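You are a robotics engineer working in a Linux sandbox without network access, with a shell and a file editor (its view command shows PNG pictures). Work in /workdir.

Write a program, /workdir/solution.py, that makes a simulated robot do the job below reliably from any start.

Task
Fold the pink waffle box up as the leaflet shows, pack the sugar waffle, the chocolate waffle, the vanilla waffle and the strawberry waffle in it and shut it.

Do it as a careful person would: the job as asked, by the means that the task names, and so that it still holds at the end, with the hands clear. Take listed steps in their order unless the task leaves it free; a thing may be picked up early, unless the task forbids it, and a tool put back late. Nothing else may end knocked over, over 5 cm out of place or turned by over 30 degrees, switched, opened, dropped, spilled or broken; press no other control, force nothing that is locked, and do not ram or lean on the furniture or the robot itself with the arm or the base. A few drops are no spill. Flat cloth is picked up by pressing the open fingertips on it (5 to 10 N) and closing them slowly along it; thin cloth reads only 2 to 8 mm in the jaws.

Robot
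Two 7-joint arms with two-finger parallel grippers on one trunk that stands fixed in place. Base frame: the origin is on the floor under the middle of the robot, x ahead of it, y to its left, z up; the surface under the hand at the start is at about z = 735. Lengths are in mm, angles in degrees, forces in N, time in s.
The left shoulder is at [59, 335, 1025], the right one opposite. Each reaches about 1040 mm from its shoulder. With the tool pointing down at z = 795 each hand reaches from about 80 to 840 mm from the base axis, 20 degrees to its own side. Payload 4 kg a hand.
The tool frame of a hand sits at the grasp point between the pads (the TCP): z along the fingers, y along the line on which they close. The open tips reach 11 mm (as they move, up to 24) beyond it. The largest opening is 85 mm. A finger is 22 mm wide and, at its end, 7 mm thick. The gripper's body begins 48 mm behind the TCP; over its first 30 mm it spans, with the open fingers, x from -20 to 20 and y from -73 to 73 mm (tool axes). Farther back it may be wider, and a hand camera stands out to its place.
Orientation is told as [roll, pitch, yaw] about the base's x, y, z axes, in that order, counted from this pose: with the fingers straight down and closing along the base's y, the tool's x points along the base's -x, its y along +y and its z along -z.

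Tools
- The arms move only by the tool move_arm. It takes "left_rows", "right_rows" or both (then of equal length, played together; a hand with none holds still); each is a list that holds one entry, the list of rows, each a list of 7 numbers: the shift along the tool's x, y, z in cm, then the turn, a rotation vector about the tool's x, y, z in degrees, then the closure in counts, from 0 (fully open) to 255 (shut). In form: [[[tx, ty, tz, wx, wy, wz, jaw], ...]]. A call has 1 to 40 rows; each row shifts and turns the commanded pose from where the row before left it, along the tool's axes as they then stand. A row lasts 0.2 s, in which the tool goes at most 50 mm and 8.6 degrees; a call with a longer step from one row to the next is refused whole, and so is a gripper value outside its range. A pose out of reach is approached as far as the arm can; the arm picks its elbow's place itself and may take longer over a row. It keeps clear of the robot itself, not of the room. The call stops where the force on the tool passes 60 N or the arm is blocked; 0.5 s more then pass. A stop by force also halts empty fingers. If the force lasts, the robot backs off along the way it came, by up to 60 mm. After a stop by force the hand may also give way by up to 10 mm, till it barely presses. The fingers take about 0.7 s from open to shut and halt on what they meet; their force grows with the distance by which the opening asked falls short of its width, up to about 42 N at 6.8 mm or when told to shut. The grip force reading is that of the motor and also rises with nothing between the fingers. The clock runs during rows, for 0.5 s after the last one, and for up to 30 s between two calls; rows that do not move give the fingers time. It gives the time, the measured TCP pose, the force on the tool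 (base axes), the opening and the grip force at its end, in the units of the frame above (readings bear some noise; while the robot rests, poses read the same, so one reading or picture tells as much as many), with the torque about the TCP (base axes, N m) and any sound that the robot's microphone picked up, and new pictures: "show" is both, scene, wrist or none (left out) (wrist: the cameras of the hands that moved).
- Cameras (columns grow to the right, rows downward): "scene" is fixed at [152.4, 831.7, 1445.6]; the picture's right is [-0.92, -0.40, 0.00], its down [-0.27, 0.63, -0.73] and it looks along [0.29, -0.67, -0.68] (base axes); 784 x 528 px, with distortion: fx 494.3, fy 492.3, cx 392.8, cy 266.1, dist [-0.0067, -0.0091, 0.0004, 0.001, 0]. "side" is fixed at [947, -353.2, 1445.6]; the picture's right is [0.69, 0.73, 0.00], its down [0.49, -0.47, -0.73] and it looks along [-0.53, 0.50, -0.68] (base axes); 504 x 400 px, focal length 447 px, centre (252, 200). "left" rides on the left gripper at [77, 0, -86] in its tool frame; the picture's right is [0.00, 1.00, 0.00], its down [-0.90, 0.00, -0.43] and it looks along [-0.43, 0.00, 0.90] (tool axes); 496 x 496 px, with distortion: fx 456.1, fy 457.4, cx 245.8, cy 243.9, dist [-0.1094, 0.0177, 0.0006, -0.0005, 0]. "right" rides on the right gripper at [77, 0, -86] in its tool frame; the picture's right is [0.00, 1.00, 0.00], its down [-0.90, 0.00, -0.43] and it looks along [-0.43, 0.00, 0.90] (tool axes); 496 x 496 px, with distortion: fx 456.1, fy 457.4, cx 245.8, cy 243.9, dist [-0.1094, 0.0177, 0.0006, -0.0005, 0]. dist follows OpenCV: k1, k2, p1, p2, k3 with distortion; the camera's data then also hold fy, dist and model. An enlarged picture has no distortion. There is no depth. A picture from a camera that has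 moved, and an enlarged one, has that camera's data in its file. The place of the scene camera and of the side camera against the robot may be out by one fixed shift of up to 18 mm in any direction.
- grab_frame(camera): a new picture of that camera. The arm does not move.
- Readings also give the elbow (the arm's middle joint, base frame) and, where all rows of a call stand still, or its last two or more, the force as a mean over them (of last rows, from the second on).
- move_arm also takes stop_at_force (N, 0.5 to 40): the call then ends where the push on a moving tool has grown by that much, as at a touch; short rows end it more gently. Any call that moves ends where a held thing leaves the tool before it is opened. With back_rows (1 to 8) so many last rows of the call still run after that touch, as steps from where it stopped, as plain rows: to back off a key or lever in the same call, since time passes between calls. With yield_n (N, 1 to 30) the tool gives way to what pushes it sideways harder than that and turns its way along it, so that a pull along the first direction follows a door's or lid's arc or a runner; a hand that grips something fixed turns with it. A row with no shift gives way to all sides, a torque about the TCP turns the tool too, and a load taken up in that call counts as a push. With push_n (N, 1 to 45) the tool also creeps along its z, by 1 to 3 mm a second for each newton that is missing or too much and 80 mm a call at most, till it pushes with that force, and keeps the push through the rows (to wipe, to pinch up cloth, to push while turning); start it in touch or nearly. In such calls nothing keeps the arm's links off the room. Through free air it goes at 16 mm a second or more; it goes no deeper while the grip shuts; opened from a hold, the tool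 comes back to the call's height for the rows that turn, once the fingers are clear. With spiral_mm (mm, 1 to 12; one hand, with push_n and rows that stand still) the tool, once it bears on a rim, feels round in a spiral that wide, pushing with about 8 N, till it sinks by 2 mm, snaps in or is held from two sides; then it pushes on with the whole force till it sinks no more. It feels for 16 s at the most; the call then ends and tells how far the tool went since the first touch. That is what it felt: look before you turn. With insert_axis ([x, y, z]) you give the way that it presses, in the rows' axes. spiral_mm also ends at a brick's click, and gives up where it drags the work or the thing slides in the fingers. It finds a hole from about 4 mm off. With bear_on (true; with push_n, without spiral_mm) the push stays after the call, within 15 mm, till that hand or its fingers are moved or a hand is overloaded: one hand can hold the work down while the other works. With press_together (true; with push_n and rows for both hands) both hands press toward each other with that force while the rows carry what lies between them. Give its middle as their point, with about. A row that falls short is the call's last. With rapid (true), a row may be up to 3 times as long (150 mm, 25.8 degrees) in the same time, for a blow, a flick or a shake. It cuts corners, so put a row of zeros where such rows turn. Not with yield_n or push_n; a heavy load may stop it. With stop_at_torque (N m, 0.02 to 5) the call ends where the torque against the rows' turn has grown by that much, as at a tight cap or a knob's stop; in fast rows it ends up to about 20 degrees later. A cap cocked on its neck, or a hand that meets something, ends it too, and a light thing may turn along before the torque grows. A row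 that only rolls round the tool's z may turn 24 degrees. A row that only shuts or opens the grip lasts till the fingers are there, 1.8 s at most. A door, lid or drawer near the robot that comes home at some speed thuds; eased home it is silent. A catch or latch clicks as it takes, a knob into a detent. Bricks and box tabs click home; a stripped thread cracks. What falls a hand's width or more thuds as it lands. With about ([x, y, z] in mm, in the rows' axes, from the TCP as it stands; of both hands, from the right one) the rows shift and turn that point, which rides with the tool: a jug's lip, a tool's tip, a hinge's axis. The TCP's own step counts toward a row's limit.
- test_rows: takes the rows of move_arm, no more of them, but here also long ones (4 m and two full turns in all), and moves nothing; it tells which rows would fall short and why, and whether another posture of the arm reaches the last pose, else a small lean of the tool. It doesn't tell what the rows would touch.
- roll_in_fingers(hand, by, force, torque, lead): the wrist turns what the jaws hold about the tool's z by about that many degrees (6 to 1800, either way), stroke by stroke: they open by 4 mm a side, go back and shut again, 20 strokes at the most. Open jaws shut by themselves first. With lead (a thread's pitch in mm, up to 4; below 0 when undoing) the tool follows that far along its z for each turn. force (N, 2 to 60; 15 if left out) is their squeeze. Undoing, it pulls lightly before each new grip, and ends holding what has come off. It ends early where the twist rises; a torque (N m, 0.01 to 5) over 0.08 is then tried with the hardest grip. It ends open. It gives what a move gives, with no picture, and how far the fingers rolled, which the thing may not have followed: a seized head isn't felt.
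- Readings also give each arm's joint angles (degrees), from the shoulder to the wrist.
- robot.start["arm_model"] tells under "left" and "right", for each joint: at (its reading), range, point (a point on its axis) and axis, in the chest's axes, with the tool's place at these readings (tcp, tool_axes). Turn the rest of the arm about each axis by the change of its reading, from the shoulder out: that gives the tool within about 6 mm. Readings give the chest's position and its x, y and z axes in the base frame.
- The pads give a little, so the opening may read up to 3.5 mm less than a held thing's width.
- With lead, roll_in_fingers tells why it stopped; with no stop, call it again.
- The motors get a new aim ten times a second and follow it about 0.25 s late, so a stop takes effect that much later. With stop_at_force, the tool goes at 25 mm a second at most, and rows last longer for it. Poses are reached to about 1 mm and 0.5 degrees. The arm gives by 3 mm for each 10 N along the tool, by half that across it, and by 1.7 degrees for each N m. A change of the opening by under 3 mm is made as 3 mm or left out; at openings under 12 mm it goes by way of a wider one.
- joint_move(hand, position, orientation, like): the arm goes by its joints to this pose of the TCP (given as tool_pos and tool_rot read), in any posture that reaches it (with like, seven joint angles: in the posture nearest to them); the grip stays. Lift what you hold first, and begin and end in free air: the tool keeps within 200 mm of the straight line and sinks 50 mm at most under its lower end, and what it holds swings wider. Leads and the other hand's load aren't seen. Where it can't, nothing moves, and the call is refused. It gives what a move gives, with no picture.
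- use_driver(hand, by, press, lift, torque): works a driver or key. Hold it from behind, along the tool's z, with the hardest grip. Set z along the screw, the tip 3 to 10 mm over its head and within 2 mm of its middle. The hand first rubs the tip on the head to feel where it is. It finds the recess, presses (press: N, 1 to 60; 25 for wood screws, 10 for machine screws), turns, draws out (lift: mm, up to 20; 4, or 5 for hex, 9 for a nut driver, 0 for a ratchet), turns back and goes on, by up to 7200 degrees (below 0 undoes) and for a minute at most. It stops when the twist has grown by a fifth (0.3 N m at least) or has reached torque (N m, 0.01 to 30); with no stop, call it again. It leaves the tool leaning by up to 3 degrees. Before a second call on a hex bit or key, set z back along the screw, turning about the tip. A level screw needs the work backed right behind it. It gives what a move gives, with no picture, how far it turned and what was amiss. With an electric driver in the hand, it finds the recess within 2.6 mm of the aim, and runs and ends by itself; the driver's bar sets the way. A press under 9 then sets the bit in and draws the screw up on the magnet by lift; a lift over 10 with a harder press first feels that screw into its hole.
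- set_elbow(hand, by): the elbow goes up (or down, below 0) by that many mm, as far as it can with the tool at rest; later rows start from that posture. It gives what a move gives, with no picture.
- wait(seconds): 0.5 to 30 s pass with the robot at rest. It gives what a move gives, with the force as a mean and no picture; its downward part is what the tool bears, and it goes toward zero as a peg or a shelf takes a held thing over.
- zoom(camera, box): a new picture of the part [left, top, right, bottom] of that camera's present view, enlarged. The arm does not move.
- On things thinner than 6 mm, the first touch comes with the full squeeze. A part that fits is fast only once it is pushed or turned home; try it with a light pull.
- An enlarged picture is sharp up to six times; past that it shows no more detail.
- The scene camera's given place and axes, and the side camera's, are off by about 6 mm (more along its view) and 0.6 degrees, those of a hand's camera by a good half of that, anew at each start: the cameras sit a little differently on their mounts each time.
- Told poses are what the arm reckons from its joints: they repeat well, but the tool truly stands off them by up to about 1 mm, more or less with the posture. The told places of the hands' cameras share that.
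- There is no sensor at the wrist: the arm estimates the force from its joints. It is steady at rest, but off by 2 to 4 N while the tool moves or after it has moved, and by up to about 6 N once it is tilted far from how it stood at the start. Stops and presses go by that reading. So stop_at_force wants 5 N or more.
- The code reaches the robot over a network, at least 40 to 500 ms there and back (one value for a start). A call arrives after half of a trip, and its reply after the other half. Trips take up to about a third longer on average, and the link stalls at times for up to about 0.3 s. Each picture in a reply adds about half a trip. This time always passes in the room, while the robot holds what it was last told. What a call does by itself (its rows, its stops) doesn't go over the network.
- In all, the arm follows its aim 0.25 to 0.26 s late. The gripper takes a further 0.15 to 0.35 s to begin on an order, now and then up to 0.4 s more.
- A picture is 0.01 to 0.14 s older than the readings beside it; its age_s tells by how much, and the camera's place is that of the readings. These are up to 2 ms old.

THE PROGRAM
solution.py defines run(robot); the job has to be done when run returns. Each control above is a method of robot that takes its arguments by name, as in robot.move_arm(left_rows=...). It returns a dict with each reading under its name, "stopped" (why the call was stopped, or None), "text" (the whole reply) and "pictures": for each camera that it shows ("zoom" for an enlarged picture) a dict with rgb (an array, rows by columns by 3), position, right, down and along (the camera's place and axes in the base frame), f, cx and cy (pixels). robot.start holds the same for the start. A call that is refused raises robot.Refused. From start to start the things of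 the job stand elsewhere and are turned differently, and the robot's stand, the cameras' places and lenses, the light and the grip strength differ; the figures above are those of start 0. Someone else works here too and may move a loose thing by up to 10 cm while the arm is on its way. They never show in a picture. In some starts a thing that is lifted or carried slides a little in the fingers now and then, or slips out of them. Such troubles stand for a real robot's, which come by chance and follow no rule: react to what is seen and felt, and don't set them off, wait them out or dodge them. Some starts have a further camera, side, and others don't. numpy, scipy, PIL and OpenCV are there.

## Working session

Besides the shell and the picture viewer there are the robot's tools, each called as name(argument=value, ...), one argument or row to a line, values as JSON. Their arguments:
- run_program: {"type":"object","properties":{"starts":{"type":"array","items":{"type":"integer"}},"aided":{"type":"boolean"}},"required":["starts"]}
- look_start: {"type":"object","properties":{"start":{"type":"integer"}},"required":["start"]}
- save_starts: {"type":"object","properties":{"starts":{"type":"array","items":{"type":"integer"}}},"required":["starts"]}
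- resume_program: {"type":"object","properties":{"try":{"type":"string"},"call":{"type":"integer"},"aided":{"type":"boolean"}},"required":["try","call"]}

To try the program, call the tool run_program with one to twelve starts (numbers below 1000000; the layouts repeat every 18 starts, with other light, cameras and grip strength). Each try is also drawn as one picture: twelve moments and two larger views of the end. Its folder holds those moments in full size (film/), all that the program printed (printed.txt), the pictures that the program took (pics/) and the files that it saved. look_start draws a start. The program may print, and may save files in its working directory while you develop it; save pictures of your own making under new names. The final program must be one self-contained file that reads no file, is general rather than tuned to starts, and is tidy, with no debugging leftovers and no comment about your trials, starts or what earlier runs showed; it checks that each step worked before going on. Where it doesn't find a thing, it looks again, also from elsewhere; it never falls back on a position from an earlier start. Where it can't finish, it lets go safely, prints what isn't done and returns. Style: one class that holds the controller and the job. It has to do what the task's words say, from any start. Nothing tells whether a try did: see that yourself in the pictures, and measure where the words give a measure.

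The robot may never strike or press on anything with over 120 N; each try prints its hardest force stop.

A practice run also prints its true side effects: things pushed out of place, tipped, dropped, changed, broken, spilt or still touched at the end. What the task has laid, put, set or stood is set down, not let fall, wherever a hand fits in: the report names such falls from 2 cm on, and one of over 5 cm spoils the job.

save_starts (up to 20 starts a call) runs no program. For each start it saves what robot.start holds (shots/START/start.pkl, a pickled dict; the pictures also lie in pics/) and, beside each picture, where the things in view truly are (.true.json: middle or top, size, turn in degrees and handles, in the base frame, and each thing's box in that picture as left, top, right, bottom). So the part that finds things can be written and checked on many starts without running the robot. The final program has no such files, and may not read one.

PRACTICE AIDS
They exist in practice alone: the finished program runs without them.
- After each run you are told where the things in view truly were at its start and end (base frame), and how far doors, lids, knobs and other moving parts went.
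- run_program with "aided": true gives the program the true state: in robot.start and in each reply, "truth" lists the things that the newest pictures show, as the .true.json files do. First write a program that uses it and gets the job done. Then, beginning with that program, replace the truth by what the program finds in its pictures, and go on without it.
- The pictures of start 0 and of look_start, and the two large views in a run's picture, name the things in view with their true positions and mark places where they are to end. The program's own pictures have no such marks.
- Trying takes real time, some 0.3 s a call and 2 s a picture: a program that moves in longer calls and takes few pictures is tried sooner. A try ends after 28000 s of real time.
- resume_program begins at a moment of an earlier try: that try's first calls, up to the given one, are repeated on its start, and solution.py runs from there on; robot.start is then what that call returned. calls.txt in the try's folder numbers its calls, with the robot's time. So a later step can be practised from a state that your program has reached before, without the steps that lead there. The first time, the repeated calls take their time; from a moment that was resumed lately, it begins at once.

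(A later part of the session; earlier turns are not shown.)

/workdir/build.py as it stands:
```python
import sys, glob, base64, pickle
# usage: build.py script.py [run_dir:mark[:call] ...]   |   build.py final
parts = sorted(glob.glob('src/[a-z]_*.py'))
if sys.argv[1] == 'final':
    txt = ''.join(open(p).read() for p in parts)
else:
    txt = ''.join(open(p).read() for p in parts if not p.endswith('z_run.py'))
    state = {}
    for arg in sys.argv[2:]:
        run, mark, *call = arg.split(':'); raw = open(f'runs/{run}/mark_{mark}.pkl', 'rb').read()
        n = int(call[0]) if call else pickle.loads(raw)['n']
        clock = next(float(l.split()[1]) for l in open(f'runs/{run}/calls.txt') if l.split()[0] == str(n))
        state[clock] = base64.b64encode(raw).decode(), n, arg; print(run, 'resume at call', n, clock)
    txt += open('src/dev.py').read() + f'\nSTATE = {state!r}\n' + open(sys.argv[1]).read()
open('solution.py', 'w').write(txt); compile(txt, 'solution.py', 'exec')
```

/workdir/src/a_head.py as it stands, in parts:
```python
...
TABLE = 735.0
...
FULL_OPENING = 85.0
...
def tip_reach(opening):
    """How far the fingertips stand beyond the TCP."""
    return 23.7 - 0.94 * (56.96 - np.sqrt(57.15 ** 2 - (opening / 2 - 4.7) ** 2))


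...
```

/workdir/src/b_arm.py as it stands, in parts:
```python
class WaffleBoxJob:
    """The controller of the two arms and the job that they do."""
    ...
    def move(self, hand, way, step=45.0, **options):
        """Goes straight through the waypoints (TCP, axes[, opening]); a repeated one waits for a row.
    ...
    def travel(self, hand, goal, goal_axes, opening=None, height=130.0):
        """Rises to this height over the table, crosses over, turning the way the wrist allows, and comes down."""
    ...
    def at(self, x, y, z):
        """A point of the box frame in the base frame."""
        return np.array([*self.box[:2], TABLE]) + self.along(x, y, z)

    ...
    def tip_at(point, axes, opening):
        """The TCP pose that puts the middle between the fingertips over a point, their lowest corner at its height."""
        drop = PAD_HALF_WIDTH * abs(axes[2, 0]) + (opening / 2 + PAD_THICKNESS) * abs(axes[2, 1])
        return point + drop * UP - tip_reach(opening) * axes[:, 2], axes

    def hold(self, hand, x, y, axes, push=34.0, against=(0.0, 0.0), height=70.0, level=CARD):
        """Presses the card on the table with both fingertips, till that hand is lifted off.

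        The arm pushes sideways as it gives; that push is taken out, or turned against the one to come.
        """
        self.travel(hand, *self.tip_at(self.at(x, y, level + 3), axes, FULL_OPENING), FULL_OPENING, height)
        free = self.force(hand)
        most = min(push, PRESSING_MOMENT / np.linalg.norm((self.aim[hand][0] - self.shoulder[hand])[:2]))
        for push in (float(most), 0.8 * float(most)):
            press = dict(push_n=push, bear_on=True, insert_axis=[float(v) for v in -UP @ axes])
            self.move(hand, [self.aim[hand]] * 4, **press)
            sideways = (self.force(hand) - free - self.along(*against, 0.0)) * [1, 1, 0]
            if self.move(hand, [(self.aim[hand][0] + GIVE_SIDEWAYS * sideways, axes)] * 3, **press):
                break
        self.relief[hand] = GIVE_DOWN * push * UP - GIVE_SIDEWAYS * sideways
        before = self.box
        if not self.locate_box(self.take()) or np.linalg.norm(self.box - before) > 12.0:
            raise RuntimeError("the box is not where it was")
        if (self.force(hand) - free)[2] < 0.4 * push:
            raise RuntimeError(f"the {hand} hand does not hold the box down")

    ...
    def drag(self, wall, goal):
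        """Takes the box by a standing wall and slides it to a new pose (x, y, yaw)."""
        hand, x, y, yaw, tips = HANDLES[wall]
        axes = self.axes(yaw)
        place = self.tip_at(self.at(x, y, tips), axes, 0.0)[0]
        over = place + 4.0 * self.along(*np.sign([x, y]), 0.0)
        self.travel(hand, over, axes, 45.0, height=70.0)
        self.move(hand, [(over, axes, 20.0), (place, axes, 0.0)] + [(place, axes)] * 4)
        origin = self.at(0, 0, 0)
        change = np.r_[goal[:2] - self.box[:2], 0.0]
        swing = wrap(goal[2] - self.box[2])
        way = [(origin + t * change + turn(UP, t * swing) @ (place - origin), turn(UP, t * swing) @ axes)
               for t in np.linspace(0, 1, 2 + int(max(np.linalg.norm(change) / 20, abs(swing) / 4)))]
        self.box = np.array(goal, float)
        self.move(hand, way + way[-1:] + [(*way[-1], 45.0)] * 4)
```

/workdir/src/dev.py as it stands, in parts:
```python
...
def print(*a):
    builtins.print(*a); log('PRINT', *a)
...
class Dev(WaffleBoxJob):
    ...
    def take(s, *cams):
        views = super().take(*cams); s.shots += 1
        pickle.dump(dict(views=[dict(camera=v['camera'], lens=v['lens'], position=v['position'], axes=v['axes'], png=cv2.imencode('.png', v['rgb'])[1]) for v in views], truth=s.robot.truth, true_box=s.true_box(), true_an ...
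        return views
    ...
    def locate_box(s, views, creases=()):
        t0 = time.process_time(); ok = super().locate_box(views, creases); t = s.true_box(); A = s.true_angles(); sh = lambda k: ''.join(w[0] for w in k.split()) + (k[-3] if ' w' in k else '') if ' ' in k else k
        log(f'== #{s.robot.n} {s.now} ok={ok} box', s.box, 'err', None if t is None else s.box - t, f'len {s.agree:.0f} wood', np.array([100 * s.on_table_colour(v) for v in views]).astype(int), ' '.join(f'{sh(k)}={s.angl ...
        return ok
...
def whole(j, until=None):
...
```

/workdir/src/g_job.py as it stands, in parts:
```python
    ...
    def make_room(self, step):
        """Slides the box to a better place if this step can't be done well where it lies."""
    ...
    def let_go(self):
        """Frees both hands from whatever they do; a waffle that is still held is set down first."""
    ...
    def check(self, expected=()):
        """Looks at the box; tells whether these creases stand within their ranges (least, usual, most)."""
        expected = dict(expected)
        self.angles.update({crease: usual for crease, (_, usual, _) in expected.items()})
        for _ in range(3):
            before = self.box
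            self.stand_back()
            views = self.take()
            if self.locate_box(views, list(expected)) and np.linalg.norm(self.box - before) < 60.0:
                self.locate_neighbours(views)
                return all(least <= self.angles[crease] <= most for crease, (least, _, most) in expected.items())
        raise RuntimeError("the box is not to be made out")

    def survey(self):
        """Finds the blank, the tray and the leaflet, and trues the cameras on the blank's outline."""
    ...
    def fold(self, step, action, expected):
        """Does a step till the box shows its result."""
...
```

```bash
cd /workdir; for r in 034_start3 035_start10; do echo $r; grep -v "^ *>" runs/$r/log.txt | cut -c1-150 | grep -v " l tip" | head -30; done; grep -v "^ *>" runs/036_start9/log.txt | cut -c1-170 | head -7
```

```text
034_start3
STEP front wall box [444.3 284.3  -0.2] margin [19.8]
     PEEK [-0.3 -0.5  0.2] {'front wall': 49.2, 'inner wall': 55.1}
     PEEK [-0.3 -0.5  0.2] {'front wall': 49.2, 'inner wall': 55.1}
     PEEK [-0.3 -0.5  0.2] {'front wall': 49.2, 'inner wall': 55.1}
== #169 front wall ok=True box [444.2 284.7  -0.2] err [ 0.2  0.9 -0.2] len 3665 wood [0 0 0 0]  cpu0.6
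#170 357s r tip [  -0.3 -158.2   37. ] lag [ 0.2 -0.3 -0.4] att [  0  -8 -35] F [ 0.6 -1.1  2.1] w39.9 g0.0 q [ 17  50 -32 108  18  -1 129] gap317 
     PEEK [-0.2 -0.9  0.2] {'front wall': 49.2, 'rim': 52.0, 'inner wall': 55.1, 'far front ear': 85.1, 'near front ear': 85.7}
#173 362s r tip [ -0.8 -67.6  35. ] lag [ 0.7 -0.4 -1.5] att [ 0 -8  0] F [ 1.1 -2.   5.1] w39.9 g0.1 q [ 55  60  -7  57  15  60 114] gap161 
     PEEK [-0.2 -0.9  0.2] {'front wall': 89.3, 'rim': 53.6, 'inner wall': 68.8, 'far front ear': 91.9, 'near front ear': 91.9}
#176 365s r tip [  0.2 -68.6  11.8] lag [-0.3  1.1 -2.3] att [ 0 -8  0] F [ 1.  -4.6  5.2] w38.0 g3.1 q [ 55  62  -7  57  15  58 114] gap160 
     PEEK [-0.1 -1.   0.1] {'front wall': 89.4, 'rim': 65.9, 'inner wall': 73.2, 'far front ear': 91.5, 'near front ear': 91.5}
#179 369s r tip [ -0.4 -83.4  12.6] lag [0.4 0.7 4.9] att [ 0 -8  0] F [ 4.5  1.9 -7.3] w8.0 g20.9 q [ 54  60  -7  61  16  56 114] gap174 
     PEEK [-0.1 -1.   0.1] {'front wall': 89.8, 'rim': 71.8, 'inner wall': 108.4, 'far front ear': 89.6, 'near front ear': 89.6}
#182 372s r tip [ -1.6 -83.6  81.6] lag [ 1.5  0.6 -0.1] att [ 0 -8  0] F [ 1.3 -2.   1.3] w30.0 g0.0 q [ 54  55  -7  59  14  63 116] gap177 
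     PEEK [-0.2 -0.9  0.2] {'front wall': 89.6, 'rim': 74.7, 'inner wall': 104.2, 'far front ear': 89.6, 'near front ear': 89.6}
#185 374s r tip [ -0.5 -82.5  61.9] lag [ 0.4 -0.3 -0.4] att [0 0 0] F [ 1.3 -3.5  0.2] w0.0 g28.4 q [ 50  60 -11  50  10  71 121] gap171 
     PEEK [-0.3 -1.   0.2] {'front wall': 89.6, 'rim': 75.1, 'inner wall': 103.8, 'far front ear': 89.6, 'near front ear': 89.6}
#188 377s r tip [ -0.5 -82.4  62.1] lag [ 0.5 -0.4 -0.6] att [0 0 0] F [ 1.4 -3.5  0.2] w0.0 g29.0 q [ 50  60 -11  50  10  70 121] gap170 
     PEEK [-0.3 -1.   0.2] {'front wall': 89.6, 'rim': 75.3, 'inner wall': 103.6, 'far front ear': 89.6, 'near front ear': 89.6}
#191 379s r tip [ -0.4 -82.1  51.4] lag [ 0.4 -0.6 -6.9] att [0 0 0] F [-0.6 -3.1  8.6] w0.0 g26.1 q [ 50  61 -11  51  10  69 121] gap171 
     HEARD click, click
     PEEK [-0.3 -1.   0.2] {'front wall': 90.0, 'rim': 83.6, 'inner wall': 95.5, 'far front ear': 90.0, 'near front ear': 90.0}
#194 381s r tip [ -0.9 -82.4  69.5] lag [ 0.8 -0.4 -0. ] att [0 0 0] F [ 2.5 -0.6  0. ] w0.0 g29.2 q [ 50  60 -11  50  10  72 121] gap171 
     PEEK [-0.3 -1.   0.2] {'front wall': 89.4, 'rim': 83.7, 'inner wall': 95.4, 'far front ear': 89.6, 'near front ear': 89.6}
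     PEEK [-0.8 -0.9  0.1] {'front wall': 89.4, 'rim': 83.7, 'inner wall': 95.4, 'far front ear': 89.6, 'near front ear': 89.6}
     PEEK [-0.8 -0.9  0.1] {'front wall': 89.4, 'rim': 83.7, 'inner wall': 95.4, 'far front ear': 89.6, 'near front ear': 89.6}
#203 395s r tip [  -0.2 -114.1  226.2] lag [0.2 0.1 0.2] att [-90   0 -35] F [ 1.8 -1.8 -0.3] w85.3 g0.1 q [ 32  33 -12  87 -30  41  69] gap448 
     PEEK [-0.8 -0.9  0.1] {'front wall': 89.4, 'rim': 83.7, 'inner wall': 95.4, 'far front ear': 89.6, 'near front ear': 89.6}
== #209 front wall ok=True box [443.7 284.8  -0.3] err [ 0.3  1.  -0.2] len 4490 wood [1 6 3 0] fwa=82/88.9 nwa=82/88.9 ffe=84/89.6 fwa=90/89.4 rim=99
    waffle tray [395.3 -55.3  82.2] true None
035_start10
#140 291s r tip [  1.1 -68.6  43.4] lag [-1.   0.5  0.2] att [ 0 -8  0] F [2.7 1.8 4.3] w38.0 g0.2 q [ 45  62 -31  58  38  65 103] gap162 
     PEEK [-0.1  0.5 -0.3] {'front wall': 90.2, 'rim': 88.6, 'inner wall': 18.5, 'far front ear': 93.3, 'near front ear': 93.3}
#143 294s r tip [ -1.3 -67.    7.8] lag [ 1.3 -0.6  1.8] att [ 0 -8  0] F [1.7 4.5 2.5] w38.4 g1.9 q [ 46  65 -30  59  39  62 102] gap159 
     PEEK [-0.1  0.5 -0.3] {'front wall': 90.5, 'rim': 99.7, 'inner wall': 39.5, 'far front ear': 91.6, 'near front ear': 91.6}
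#146 298s r tip [ -1.2 -82.2  10.6] lag [ 1.  -0.6  6.8] att [ 0 -8  0] F [ 2.5  9.5 -7.2] w8.1 g14.6 q [ 44  63 -30  62  39  61 102] gap175 
     PEEK [-0.1  0.5 -0.3] {'front wall': 89.8, 'rim': 72.2, 'inner wall': 108.0, 'far front ear': 89.6, 'near front ear': 89.6}
#149 301s r tip [ -0.  -84.1  80.2] lag [-0.1  1.   1.3] att [ 0 -8  0] F [-1.9  2.5  0.4] w30.4 g0.1 q [ 44  58 -32  60  37  68 104] gap177 
     PEEK [-0.1  0.6 -0.3] {'front wall': 89.6, 'rim': 76.8, 'inner wall': 102.1, 'far front ear': 89.6, 'near front ear': 89.6}
#152 303s r tip [ -0.1 -83.9  59.3] lag [0.  1.3 2.2] att [0 0 0] F [0.7 1.7 0.4] w0.0 g16.3 q [ 41  63 -35  52  32  72 111] gap174 
     PEEK [ 0.   0.5 -0.2] {'front wall': 89.5, 'rim': 77.4, 'inner wall': 101.5, 'far front ear': 89.6, 'near front ear': 89.6}
#155 305s r tip [ -0.  -84.1  59.7] lag [-0.2  1.4  1.8] att [0 0 0] F [0.8 2.2 1.2] w0.0 g16.8 q [ 41  63 -35  52  32  73 111] gap174 
     PEEK [ 0.   0.5 -0.2] {'front wall': 89.5, 'rim': 77.7, 'inner wall': 101.3, 'far front ear': 89.6, 'near front ear': 89.6}
#158 308s r tip [  0.2 -83.8  51.9] lag [-0.4  1.1 -7.4] att [0 0 0] F [ 0.5 -1.3  2.9] w0.0 g16.8 q [ 41  64 -35  52  32  73 111] gap172 touch
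     HEARD click, click
     PEEK [ 0.   0.5 -0.2] {'front wall': 89.5, 'rim': 83.7, 'inner wall': 95.4, 'far front ear': 89.6, 'near front ear': 89.6}
#161 309s r tip [ -0.3 -84.2  76.4] lag [0.5 0.4 0.5] att [0 0 0] F [0.3 2.5 1. ] w0.0 g16.2 q [ 41  62 -35  50  32  75 112] gap174 
     PEEK [ 0.   0.5 -0.2] {'front wall': 89.4, 'rim': 83.7, 'inner wall': 95.4, 'far front ear': 89.6, 'near front ear': 89.6}
#166 367s l tip [175.5 229.4  75.6] lag [-0.7 -0.3 -0.1] att [0 0 0] F [-1.1 -0.6  1. ] w54.8 g0.0 q [-27  55 -33  68  30  66 172] gap443 
#167 370s r tip [-61.6 218.6  11.2] lag [-0.4  0.4  0.2] att [-90   0 -36] F [1.9 2.9 0. ] w85.3 g0.7 q [ 52  74 -24  45   3  32  36] gap264 
#168 372s r tip [-60.5 220.7  10.6] lag [-1.5 -1.6  0.9] att [-90   0 -36] F [-2.2 -6.9 22.1] w85.5 g1.3 q [ 51  75 -24  45   3  32  37] gap263 
#169 373s r tip [-61.2 220.8  10.8] lag [-3.7 -8.4  0.8] att [-90   0 -38] F [-0.4  1.9 26.4] w85.5 g1.9 q [ 51  74 -25  47   3  29  37] gap266 
== #173 far wing ok=True box [469.9 222.6   0. ] err [-1.1 -0.3  0. ] len 2340 wood [1 0 0 0] fwa=82/89.0 cpu0.6
#174 378s l tip [161.5 228.8   5.8] lag [-0.   0.2 -0.9] att [5 0 1] F [-0.3  1.1 -0.1] w54.8 g0.1 q [-28  59 -31  74  31  56 167] gap239 
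#175 380s l tip [161.4 228.3   1. ] lag [ 0.1  0.7 -6.1] att [5 0 1] F [0.3 2.  2.5] w54.8 g0.1 q [-28  59 -31  74  32  55 166] gap239 touch
```

```bash
cd /workdir; python3 - <<'E'
s=open('src/b_arm.py').read()
s=s.replace('''    def hold(self, hand, x, y, axes,''','''    def confirm_box(self):
        """Refines the box's pose from new views; it must not have changed much."""
        before = self.box
        if not self.locate_box(self.take()) or np.linalg.norm(self.box - before) > 12.0:
            raise RuntimeError("the box is not where it was")

    def approach(self, hand, goal, goal_axes, opening, height=70.0):
        """Travels to over a pose at the box, and comes down if the box is still there."""
        self.travel(hand, np.array([*goal[:2], TABLE + height + tip_reach(0.0)]), goal_axes, opening, height)
        self.confirm_box()
        if not self.move(hand, [(goal, goal_axes)]):
            raise RuntimeError(f"the {hand} hand met something over the box")

    def hold(self, hand, x, y, axes,''')
s=s.replace("        self.travel(hand, *self.tip_at(self.at(x, y, level + 3), axes, FULL_OPENING), FULL_OPENING, height)\n","        self.approach(hand, *self.tip_at(self.at(x, y, level + 3), axes, FULL_OPENING), FULL_OPENING, height)\n")
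s=s.replace('''        before = self.box
        if not self.locate_box(self.take()) or np.linalg.norm(self.box - before) > 12.0:
            raise RuntimeError("the box is not where it was")
        if (self.force''','''        self.confirm_box()
        if (self.force''')
s=s.replace("        self.travel(hand, over, axes, 45.0, height=70.0)\n","        self.approach(hand, over, axes, 45.0)\n")
open('src/b_arm.py','w').write(s)
s=open('src/g_job.py').read()
s=s.replace('''        for _ in range(3):
            self.make_room(step)
            try:
                action()''','''        for _ in range(4):
            try:
                self.make_room(step)
                action()''')
open('src/g_job.py','w').write(s)
open('src/z_run.py','w').write('''
    def work(self):
        """Does the job; where it can't be finished, lets go and tells what is left to do."""
        undone = ["whole job"]
        try:
            self.survey()
            plan = self.plan()
            for index, step in enumerate(plan):
                undone = [name for name, *_ in plan[index:]]
                self.fold(*step)
            print("The box is folded, packed and shut.")
        except (RuntimeError, self.robot.Refused) as trouble:
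            print(f"Giving up: {trouble}. Not done: {', '.join(undone)}.")
            self.let_go()


def run(robot):
    WaffleBoxJob(robot).work()
''')
E
cat > exp.py <<'E'
def script(j):
    j.peeks = ('lid',)
    whole(j)
E
python3 build.py exp.py; cat fake.py | head -30; python3 fake.py 3 2>&1 | tail -5
```

```text
# dry run against a kinematic stand-in: catches typos before a real try, and tells how near the hands come to each other
import sys,pickle,os,numpy as np,json
from scipy.spatial.transform import Rotation as Ro
k=int(sys.argv[1]); src=open('/workdir/solution.py').read(); os.makedirs('/tmp/fake',exist_ok=True); os.chdir('/tmp/fake'); os.system('rm -f /tmp/fake/*')
G={}; exec(compile(src,'solution.py','exec'),G)
def balls(w):
    t=G['tip_reach'](w); B=[]
    for s in(-1,1):
        B+=[(0,s*(w/2+3),t-8,11),(0,s*(w/2+10),t-28,14),(0,s*(w/2+15),t-48,20),(0,s*42,-62,24),(55,s*22,-125,28)]
    return np.array(B+[(0,0,-85,42),(77,0,-98,26),(-25,0,-104,32)]+[(0,0,-z,50) for z in range(125,330,25)])
class R:
    Refused=KeyError
    def __init__(s):
        s.start=pickle.load(open(f'/workdir/shots/{k}/start.pkl','rb')); s.r={a:b for a,b in s.start.items() if a not in('pictures','arm_model')}; s.r['text']=''; s.near={}
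    def pose(s,h): return np.array(s.r[h+'_tool_pos']),Ro.from_euler('xyz',s.r[h+'_tool_rot'],degrees=True).as_matrix()@G['TOOL_DOWN']
    def gap(s):
        P=[]
        for h in('left','right'):
            p,A=s.pose(h); b=balls(min(85,s.r[h+'_width'])); P.append((p+b[:,:3]@A.T,b[:,3]))
        d=(np.linalg.norm(P[0][0][:,None]-P[1][0][None],axis=2)-P[0][1][:,None]-P[1][1][None]).min()
        f=sys._getframe(); names=[]
        while f: names.append(f.f_code.co_name); f=f.f_back
        key='/'.join(n for n in names[::-1] if n not in('<module>','run','script','whole','fold','<lambda>','call','move','move_arm','gap'))
        s.near[key]=min(s.near.get(key,999),d)
    def move_arm(s,**kw):
        s.r=dict(s.r)
        for h in('left','right'):
            if h+'_rows' in kw:
                rows=kw[h+'_rows'][0]; assert 1<=len(rows)<=40
                p,A=s.pose(h)
   64 make_flap/fold_flap/catch_edge
   17 make_flap/fold_flap
   27 raise_back
   67 shut_lid/shut_lid
   68 shut_lid/shut_lid/lift_off
```

run_program(
  starts=[108,109,110,111,112,113,115,116,119,120,123,124],
  aided=true,
)

```text
start 108: the program ran to its end; ended at 1028 s after 793 calls; force stops 0; side effects: none; picture: runs/037_start108/film.png
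truly, at the start (base frame, mm): pink waffle box middle [414.0, 246.0, 736.0], turned -14.0 degrees; sugar waffle middle [491.0, -230.0, 749.0], turned -38.0 degrees; pink waffle box inside top [414.0, 248.0, 737.0], turned -14.0 degrees; chocolate waffle middle [540.0, -171.0, 749.0], turned -43.0 degrees; vanilla waffle middle [404.0, -157.0, 749.0], turned -41.0 degrees; strawberry waffle middle [452.0, -98.0, 749.0], turned -37.0 degrees; waffle tray middle [472.0, -164.0, 741.0], turned -130.0 degrees; pink waffle box right side middle [541.0, 214.0, 736.0], turned to 0.0 degrees (shut 90.0, open 0.0); pink waffle box back wall middle [441.0, 353.0, 736.0], turned to -0.0 degrees (shut 90.0, open 0.0); pink waffle box right back ear middle [567.0, 320.0, 736.0], turned to 0.0 degrees (shut 90.0, open 0.0); pink waffle box front wall middle [387.0, 139.0, 736.0], turned to -0.0 degrees (shut 90.0, open 0.0); pink waffle box right front ear middle [513.0, 106.0, 736.0], turned to -0.0 degrees (shut 90.0, open 0.0); pink waffle box wall top middle [380.0, 113.0, 736.0], turned to -0.0 degrees (shut 90.0, open 0.0); pink waffle box left side middle [287.0, 278.0, 736.0], turned to 0.0 degrees (shut 90.0, open 0.0); pink waffle box lid middle [467.0, 455.0, 736.0], turned to 0.0 degrees (shut 90.0, open 0.0); pink waffle box inner wall middle [374.0, 87.0, 736.0], turned to -0.0 degrees (shut 90.0, open 0.0)
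truly, at the end (base frame, mm): pink waffle box inside top [491.0, 87.0, 737.0], turned 0.0 degrees; pink waffle box inner wall middle [492.0, -15.0, 783.0], turned to 62.9 degrees (shut 90.0, open 0.0); pink waffle box wall top middle [492.0, -37.0, 771.0], turned to 53.4 degrees (shut 90.0, open 0.0); pink waffle box lid flap middle [492.0, 7.0, 758.0], turned to 77.7 degrees (shut 90.0, open 0.0); pink waffle box front wall middle [492.0, -19.0, 752.0], turned to 40.3 degrees (shut 90.0, open 0.0); pink waffle box right front ear middle [569.0, 1.0, 761.0], turned to 86.3 degrees (shut 90.0, open 0.0); pink waffle box left front ear middle [415.0, 0.0, 761.0], turned to 86.3 degrees (shut 90.0, open 0.0); pink waffle box lid middle [491.0, 92.0, 781.0], turned to 94.8 degrees (shut 90.0, open 0.0); pink waffle box right lid wing middle [594.0, 90.0, 762.0], turned to 89.9 degrees (shut 90.0, open 0.0); pink waffle box left lid wing middle [389.0, 89.0, 762.0], turned to 89.4 degrees (shut 90.0, open 0.0); pink waffle box right side middle [598.0, 86.0, 761.0], turned to 89.6 degrees (shut 90.0, open 0.0); pink waffle box left side middle [385.0, 85.0, 761.0], turned to 89.6 degrees (shut 90.0, open 0.0); pink waffle box back wall middle [491.0, 172.0, 761.0], turned to 87.6 degrees (shut 90.0, open 0.0); waffle tray middle [472.0, -164.0, 741.0], turned -130.0 degrees; pink waffle box left back ear middle [411.0, 168.0, 761.0], turned to 89.4 degrees (shut 90.0, open 0.0); waffle box leaflet middle [789.0, 128.0, 868.0], turned -86.0 degrees
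truly, parts that move: pink waffle box right side turns from 90 (shut) to 0 (open) degrees: 0 at the start, 0 to 138.6 on the way, 89.6 at the end; pink waffle box back wall turns from 90 (shut) to 0 (open) degrees: -0 at the start, -0.2 to 90.5 on the way, 87.6 at the end; pink waffle box right back ear turns from 90 (shut) to 0 (open) degrees: 0 at the start, -5.9 to 147.1 on the way, 90.3 at the end; pink waffle box front wall turns from 90 (shut) to 0 (open) degrees: -0 at the start, -0 to 90.5 on the way, 40.3 at the end; pink waffle box right front ear turns from 90 (shut) to 0 (open) degrees: -0 at the start, -5.9 to 144.6 on the way, 86.3 at the end; pink waffle box wall top turns from 90 (shut) to 0 (open) degrees: -0 at the start, -0 to 99.5 on the way, 53.4 at the end; pink waffle box left side turns from 90 (shut) to 0 (open) degrees: 0 at the start, 0 to 139.6 on the way, 89.6 at the end; pink waffle box lid turns from 90 (shut) to 0 (open) degrees: 0 at the start, -0.5 to 94.8 on the way, 94.8 at the end
TROUBLE the lid would not fold

start 109: the program ran to its end; ended at 471 s after 291 calls; force stops 0; side effects: none; picture: runs/037_start109/film.png
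truly, at the start (base frame, mm): pink waffle box middle [380.0, 149.0, 736.0], turned -6.0 degrees; sugar waffle middle [392.0, -152.0, 749.0], turned 135.0 degrees; pink waffle box inside top [380.0, 150.0, 737.0], turned -6.0 degrees; chocolate waffle middle [336.0, -204.0, 749.0], turned 130.0 degrees; vanilla waffle middle [470.0, -235.0, 749.0], turned 132.0 degrees; strawberry waffle middle [415.0, -287.0, 749.0], turned 136.0 degrees; pink waffle box right side middle [510.0, 136.0, 736.0], turned to 0.0 degrees (shut 90.0, open 0.0); pink waffle box right front ear middle [498.0, 24.0, 736.0], turned to -0.0 degrees (shut 90.0, open 0.0); waffle box leaflet middle [738.0, 118.0, 868.0], turned -92.0 degrees; pink waffle box right back ear middle [521.0, 244.0, 736.0], turned to 0.0 degrees (shut 90.0, open 0.0); pink waffle box front wall middle [368.0, 39.0, 736.0], turned to -0.0 degrees (shut 90.0, open 0.0); pink waffle box wall top middle [366.0, 13.0, 736.0], turned to -0.0 degrees (shut 90.0, open 0.0); waffle tray middle [403.0, -219.0, 741.0], turned 43.0 degrees; pink waffle box inner wall middle [363.0, -14.0, 736.0], turned to -0.0 degrees (shut 90.0, open 0.0); pink waffle box back wall middle [391.0, 258.0, 736.0], turned to -0.0 degrees (shut 90.0, open 0.0); pink waffle box right lid wing middle [523.0, 354.0, 736.0], turned to 0.0 degrees (shut 90.0, open 0.0)
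truly, at the end (base frame, mm): pink waffle box middle [464.0, 177.0, 736.0], turned -3.0 degrees; sugar waffle middle [392.0, -152.0, 749.0], turned 135.0 degrees; pink waffle box inside top [464.0, 179.0, 738.0], turned -3.0 degrees; chocolate waffle middle [336.0, -204.0, 749.0], turned 130.0 degrees; vanilla waffle middle [470.0, -235.0, 749.0], turned 132.0 degrees; strawberry waffle middle [415.0, -287.0, 749.0], turned 136.0 degrees; pink waffle box inner wall middle [459.0, 84.0, 787.0], turned to 60.9 degrees (shut 90.0, open 0.0); pink waffle box wall top middle [457.0, 61.0, 776.0], turned to 50.7 degrees (shut 90.0, open 0.0); pink waffle box front wall middle [458.0, 76.0, 755.0], turned to 49.2 degrees (shut 90.0, open 0.0); pink waffle box right front ear middle [539.0, 88.0, 764.0], turned to 85.5 degrees (shut 90.0, open 0.0); pink waffle box left front ear middle [379.0, 97.0, 764.0], turned to 85.1 degrees (shut 90.0, open 0.0); pink waffle box lid middle [476.0, 392.0, 736.0], turned to 0.0 degrees (shut 90.0, open 0.0); pink waffle box lid flap middle [482.0, 494.0, 736.0], turned to -0.0 degrees (shut 90.0, open 0.0); pink waffle box right side middle [573.0, 171.0, 760.0], turned to 82.9 degrees (shut 90.0, open 0.0); pink waffle box left side middle [355.0, 183.0, 760.0], turned to 83.0 degrees (shut 90.0, open 0.0); pink waffle box right lid wing middle [597.0, 389.0, 736.0], turned to 0.1 degrees (shut 90.0, open 0.0)
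truly, parts that move: pink waffle box right side turns from 90 (shut) to 0 (open) degrees: 0 at the start, 0 to 139.5 on the way, 82.9 at the end; pink waffle box right front ear turns from 90 (shut) to 0 (open) degrees: -0 at the start, -7.5 to 146.3 on the way, 85.5 at the end; pink waffle box right back ear turns from 90 (shut) to 0 (open) degrees: 0 at the start, -7.5 to 148.4 on the way, 86.1 at the end; pink waffle box front wall turns from 90 (shut) to 0 (open) degrees: -0 at the start, -0 to 90.7 on the way, 49.2 at the end; pink waffle box wall top turns from 90 (shut) to 0 (open) degrees: -0 at the start, -0 to 89.9 on the way, 50.7 at the end; pink waffle box inner wall turns from 90 (shut) to 0 (open) degrees: -0 at the start, -0 to 108.9 on the way, 60.9 at the end; pink waffle box back wall turns from 90 (shut) to 0 (open) degrees: -0 at the start, -0 to 2 on the way, -0 at the end; pink waffle box right lid wing turns from 90 (shut) to 0 (open) degrees: 0 at the start, 0 to 0.1 on the way, 0.1 at the end
TROUBLE the front wall would not fold

start 110: the program ran to its end; ended at 682 s after 487 calls; force stops 1, the hardest at 60 N; side effects: none; picture: runs/037_start110/film.png
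truly, at the start (base frame, mm): pink waffle box middle [400.0, 254.0, 736.0], turned 9.0 degrees; sugar waffle middle [446.0, -116.0, 749.0], turned 158.0 degrees; pink waffle box inside top [400.0, 255.0, 737.0], turned 9.0 degrees; chocolate waffle middle [415.0, -185.0, 749.0], turned 153.0 degrees; vanilla waffle middle [551.0, -163.0, 749.0], turned 155.0 degrees; strawberry waffle middle [520.0, -232.0, 749.0], turned 159.0 degrees; pink waffle box right front ear middle [547.0, 164.0, 736.0], turned to -0.0 degrees (shut 90.0, open 0.0); pink waffle box right side middle [529.0, 274.0, 736.0], turned to 0.0 degrees (shut 90.0, open 0.0); pink waffle box front wall middle [418.0, 145.0, 736.0], turned to -0.0 degrees (shut 90.0, open 0.0); pink waffle box wall top middle [422.0, 118.0, 736.0], turned to -0.0 degrees (shut 90.0, open 0.0); pink waffle box inner wall middle [426.0, 92.0, 736.0], turned to -0.0 degrees (shut 90.0, open 0.0); pink waffle box right back ear middle [511.0, 382.0, 736.0], turned to 0.0 degrees (shut 90.0, open 0.0); pink waffle box back wall middle [383.0, 362.0, 736.0], turned to -0.0 degrees (shut 90.0, open 0.0); waffle box leaflet middle [783.0, 182.0, 868.0], turned -90.0 degrees; pink waffle box left front ear middle [289.0, 122.0, 736.0], turned to -0.0 degrees (shut 90.0, open 0.0); pink waffle box left side middle [271.0, 233.0, 736.0], turned to 0.0 degrees (shut 90.0, open 0.0)
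truly, at the end (base frame, mm): pink waffle box middle [480.0, 49.0, 736.0], turned 1.0 degrees; sugar waffle middle [446.0, -116.0, 749.0], turned 158.0 degrees; pink waffle box inside top [480.0, 50.0, 738.0], turned 1.0 degrees; chocolate waffle middle [415.0, -185.0, 749.0], turned 153.0 degrees; vanilla waffle middle [551.0, -163.0, 749.0], turned 155.0 degrees; strawberry waffle middle [520.0, -232.0, 749.0], turned 159.0 degrees; pink waffle box inner wall middle [482.0, -17.0, 803.0], turned to 6.4 degrees (shut 90.0, open 0.0); pink waffle box wall top middle [482.0, -39.0, 787.0], turned to 52.0 degrees (shut 90.0, open 0.0); pink waffle box front wall middle [482.0, -39.0, 761.0], turned to 85.6 degrees (shut 90.0, open 0.0); pink waffle box right front ear middle [566.0, -29.0, 767.0], turned to 96.7 degrees (shut 90.0, open 0.0); pink waffle box left front ear middle [398.0, -33.0, 767.0], turned to 97.1 degrees (shut 90.0, open 0.0); pink waffle box lid flap middle [472.0, 356.0, 753.0], turned to 58.3 degrees (shut 90.0, open 0.0); pink waffle box lid middle [474.0, 264.0, 736.0], turned to 0.0 degrees (shut 90.0, open 0.0); pink waffle box left lid wing middle [372.0, 265.0, 755.0], turned to 89.9 degrees (shut 90.0, open 0.0); pink waffle box right lid wing middle [577.0, 270.0, 755.0], turned to 88.6 degrees (shut 90.0, open 0.0); waffle tray middle [483.0, -174.0, 741.0], turned 66.0 degrees
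truly, parts that move: pink waffle box right front ear turns from 90 (shut) to 0 (open) degrees: -0 at the start, -7.6 to 167.4 on the way, 96.7 at the end; pink waffle box right side turns from 90 (shut) to 0 (open) degrees: 0 at the start, 0 to 139.5 on the way, 76.4 at the end; pink waffle box front wall turns from 90 (shut) to 0 (open) degrees: -0 at the start, -0 to 151.8 on the way, 85.6 at the end; pink waffle box wall top turns from 90 (shut) to 0 (open) degrees: -0 at the start, -0 to 90.4 on the way, 52 at the end; pink waffle box inner wall turns from 90 (shut) to 0 (open) degrees: -0 at the start, -0 to 18.9 on the way, 6.4 at the end; pink waffle box right back ear turns from 90 (shut) to 0 (open) degrees: 0 at the start, -7.5 to 150.6 on the way, 86.6 at the end; pink waffle box back wall turns from 90 (shut) to 0 (open) degrees: -0 at the start, -0.3 to -0 on the way, -0 at the end; pink waffle box left front ear turns from 90 (shut) to 0 (open) degrees: -0 at the start, -2.8 to 167.4 on the way, 97.1 at the end
Trying again: the box is not where it was.
Trying again: the box is not where it was.
Trying again: the box is not where it was.
Trying again: the box is not where it was.
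TROUBLE the back wall would not fold

start 111: the program ran to its end; ended at 929 s after 573 calls; force stops 0; side effects: none; picture: runs/037_start111/film.png
truly, at the start (base frame, mm): pink waffle box middle [447.0, 351.0, 736.0], turned 9.0 degrees; sugar waffle middle [344.0, -9.0, 749.0], turned 174.0 degrees; pink waffle box inside top [447.0, 352.0, 737.0], turned 9.0 degrees; chocolate waffle middle [333.0, -84.0, 749.0], turned 169.0 degrees; vanilla waffle middle [457.0, -25.0, 749.0], turned 171.0 degrees; strawberry waffle middle [446.0, -100.0, 749.0], turned 175.0 degrees; pink waffle box right side middle [576.0, 371.0, 736.0], turned to 0.0 degrees (shut 90.0, open 0.0); pink waffle box front wall middle [464.0, 242.0, 736.0], turned to -0.0 degrees (shut 90.0, open 0.0); pink waffle box right front ear middle [593.0, 260.0, 736.0], turned to -0.0 degrees (shut 90.0, open 0.0); waffle tray middle [395.0, -54.0, 741.0], turned 82.0 degrees; pink waffle box wall top middle [468.0, 215.0, 736.0], turned to -0.0 degrees (shut 90.0, open 0.0); pink waffle box back wall middle [430.0, 459.0, 736.0], turned to -0.0 degrees (shut 90.0, open 0.0); pink waffle box right back ear middle [559.0, 479.0, 736.0], turned to 0.0 degrees (shut 90.0, open 0.0); pink waffle box inner wall middle [472.0, 189.0, 736.0], turned to -0.0 degrees (shut 90.0, open 0.0); pink waffle box left side middle [318.0, 331.0, 736.0], turned to 0.0 degrees (shut 90.0, open 0.0); pink waffle box left front ear middle [336.0, 220.0, 736.0], turned to -0.0 degrees (shut 90.0, open 0.0)
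truly, at the end (base frame, mm): pink waffle box inside top [480.0, 149.0, 737.0], turned 1.0 degrees; pink waffle box wall top middle [480.0, 65.0, 785.0], turned to 82.1 degrees (shut 90.0, open 0.0); pink waffle box front wall middle [480.0, 62.0, 761.0], turned to 89.5 degrees (shut 90.0, open 0.0); pink waffle box inner wall middle [480.0, 68.0, 762.0], turned to 97.0 degrees (shut 90.0, open 0.0); pink waffle box lid flap middle [480.0, 72.0, 758.0], turned to 85.1 degrees (shut 90.0, open 0.0); pink waffle box lid middle [479.0, 154.0, 782.0], turned to 94.7 degrees (shut 90.0, open 0.0); waffle tray middle [395.0, -54.0, 741.0], turned 82.0 degrees; pink waffle box left lid wing middle [377.0, 151.0, 762.0], turned to 90.1 degrees (shut 90.0, open 0.0); pink waffle box right lid wing middle [582.0, 153.0, 762.0], turned to 89.6 degrees (shut 90.0, open 0.0); pink waffle box left side middle [373.0, 147.0, 761.0], turned to 89.6 degrees (shut 90.0, open 0.0); pink waffle box back wall middle [479.0, 235.0, 761.0], turned to 87.6 degrees (shut 90.0, open 0.0); pink waffle box right side middle [586.0, 149.0, 761.0], turned to 89.6 degrees (shut 90.0, open 0.0); waffle box leaflet middle [792.0, 295.0, 868.0], turned -91.0 degrees
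truly, parts that move: pink waffle box right side turns from 90 (shut) to 0 (open) degrees: 0 at the start, 0 to 139 on the way, 89.6 at the end; pink waffle box front wall turns from 90 (shut) to 0 (open) degrees: -0 at the start, -0 to 90.8 on the way, 89.5 at the end; pink waffle box right front ear turns from 90 (shut) to 0 (open) degrees: -0 at the start, -6.7 to 146.1 on the way, 89.6 at the end; pink waffle box wall top turns from 90 (shut) to 0 (open) degrees: -0 at the start, -0 to 90.4 on the way, 82.1 at the end; pink waffle box back wall turns from 90 (shut) to 0 (open) degrees: -0 at the start, -0.3 to 90.5 on the way, 87.6 at the end; pink waffle box right back ear turns from 90 (shut) to 0 (open) degrees: 0 at the start, -6.6 to 147.1 on the way, 89.4 at the end; pink waffle box inner wall turns from 90 (shut) to 0 (open) degrees: -0 at the start, -0 to 108.3 on the way, 97 at the end; pink waffle box left side turns from 90 (shut) to 0 (open) degrees: 0 at the start, 0 to 138.6 on the way, 89.6 at the end
ALL DONE, clicks 2

start 112: the program ran to its end; ended at 512 s after 293 calls; force stops 0; side effects: none; picture: runs/037_start112/film.png
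truly, at the start (base frame, mm): pink waffle box middle [415.0, 73.0, 736.0], turned -7.0 degrees; sugar waffle middle [476.0, -308.0, 749.0], turned 18.0 degrees; pink waffle box inside top [416.0, 74.0, 737.0], turned -7.0 degrees; chocolate waffle middle [455.0, -235.0, 749.0], turned 13.0 degrees; vanilla waffle middle [367.0, -339.0, 749.0], turned 15.0 degrees; strawberry waffle middle [346.0, -266.0, 749.0], turned 19.0 degrees; pink waffle box front wall middle [402.0, -36.0, 736.0], turned to -0.0 degrees (shut 90.0, open 0.0); pink waffle box wall top middle [399.0, -63.0, 736.0], turned to -0.0 degrees (shut 90.0, open 0.0); pink waffle box inner wall middle [395.0, -90.0, 736.0], turned to -0.0 degrees (shut 90.0, open 0.0); pink waffle box left front ear middle [272.0, -22.0, 736.0], turned to -0.0 degrees (shut 90.0, open 0.0); pink waffle box left side middle [286.0, 89.0, 736.0], turned to 0.0 degrees (shut 90.0, open 0.0); pink waffle box right front ear middle [531.0, -54.0, 736.0], turned to -0.0 degrees (shut 90.0, open 0.0); pink waffle box right side middle [545.0, 57.0, 736.0], turned to 0.0 degrees (shut 90.0, open 0.0); pink waffle box back wall middle [429.0, 182.0, 736.0], turned to -0.0 degrees (shut 90.0, open 0.0); waffle tray middle [411.0, -287.0, 741.0], turned -74.0 degrees; pink waffle box left back ear middle [299.0, 197.0, 736.0], turned to 0.0 degrees (shut 90.0, open 0.0)
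truly, at the end (base frame, mm): pink waffle box middle [462.0, 165.0, 736.0], turned -3.0 degrees; sugar waffle middle [476.0, -308.0, 749.0], turned 18.0 degrees; pink waffle box inside top [462.0, 166.0, 738.0], turned -3.0 degrees; chocolate waffle middle [455.0, -235.0, 749.0], turned 13.0 degrees; vanilla waffle middle [367.0, -339.0, 749.0], turned 15.0 degrees; strawberry waffle middle [346.0, -266.0, 749.0], turned 19.0 degrees; pink waffle box inner wall middle [457.0, 72.0, 786.0], turned to 63.9 degrees (shut 90.0, open 0.0); pink waffle box wall top middle [456.0, 49.0, 776.0], turned to 50.3 degrees (shut 90.0, open 0.0); pink waffle box front wall middle [456.0, 64.0, 755.0], turned to 50.1 degrees (shut 90.0, open 0.0); pink waffle box right front ear middle [537.0, 77.0, 763.0], turned to 88.2 degrees (shut 90.0, open 0.0); pink waffle box left front ear middle [378.0, 85.0, 763.0], turned to 86.9 degrees (shut 90.0, open 0.0); pink waffle box lid middle [473.0, 380.0, 736.0], turned to 0.0 degrees (shut 90.0, open 0.0); pink waffle box lid flap middle [478.0, 481.0, 736.0], turned to -0.0 degrees (shut 90.0, open 0.0); pink waffle box right side middle [570.0, 159.0, 761.0], turned to 84.7 degrees (shut 90.0, open 0.0); pink waffle box left side middle [353.0, 170.0, 761.0], turned to 85.1 degrees (shut 90.0, open 0.0); pink waffle box right lid wing middle [594.0, 377.0, 736.0], turned to 0.0 degrees (shut 90.0, open 0.0)
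truly, parts that move: pink waffle box front wall turns from 90 (shut) to 0 (open) degrees: -0 at the start, -0 to 91.2 on the way, 50.1 at the end; pink waffle box wall top turns from 90 (shut) to 0 (open) degrees: -0 at the start, -0 to 91.6 on the way, 50.3 at the end; pink waffle box inner wall turns from 90 (shut) to 0 (open) degrees: -0 at the start, -0 to 112.4 on the way, 63.9 at the end; pink waffle box left front ear turns from 90 (shut) to 0 (open) degrees: -0 at the start, -10.3 to 147.5 on the way, 86.9 at the end; pink waffle box left side turns from 90 (shut) to 0 (open) degrees: 0 at the start, 0 to 140.8 on the way, 85.1 at the end; pink waffle box right front ear turns from 90 (shut) to 0 (open) degrees: -0 at the start, -5.9 to 147.2 on the way, 88.2 at the end; pink waffle box right side turns from 90 (shut) to 0 (open) degrees: 0 at the start, 0 to 138.6 on the way, 84.7 at the end; pink waffle box back wall turns from 90 (shut) to 0 (open) degrees: -0 at the start, -0 to 1.8 on the way, -0 at the end
TROUBLE the front wall would not fold

start 113: the program ran to its end; ended at 465 s after 293 calls; force stops 0; side effects: none; picture: runs/037_start113/film.png
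truly, at the start (base frame, mm): pink waffle box middle [349.0, 253.0, 736.0], turned -7.0 degrees; sugar waffle middle [437.0, -159.0, 749.0], turned 55.0 degrees; pink waffle box inside top [350.0, 255.0, 737.0], turned -7.0 degrees; chocolate waffle middle [376.0, -114.0, 749.0], turned 50.0 degrees; vanilla waffle middle [369.0, -251.0, 749.0], turned 52.0 degrees; strawberry waffle middle [308.0, -206.0, 749.0], turned 56.0 degrees; pink waffle box right side middle [479.0, 237.0, 736.0], turned to 0.0 degrees (shut 90.0, open 0.0); pink waffle box right front ear middle [465.0, 126.0, 736.0], turned to -0.0 degrees (shut 90.0, open 0.0); waffle box leaflet middle [739.0, 102.0, 868.0], turned -87.0 degrees; pink waffle box right back ear middle [493.0, 345.0, 736.0], turned to 0.0 degrees (shut 90.0, open 0.0); pink waffle box front wall middle [336.0, 144.0, 736.0], turned to -0.0 degrees (shut 90.0, open 0.0); pink waffle box wall top middle [332.0, 117.0, 736.0], turned to -0.0 degrees (shut 90.0, open 0.0); pink waffle box inner wall middle [329.0, 91.0, 736.0], turned to -0.0 degrees (shut 90.0, open 0.0); waffle tray middle [372.0, -182.0, 741.0], turned -37.0 degrees; pink waffle box back wall middle [363.0, 362.0, 736.0], turned to -0.0 degrees (shut 90.0, open 0.0); pink waffle box right lid wing middle [497.0, 455.0, 736.0], turned to 0.0 degrees (shut 90.0, open 0.0)
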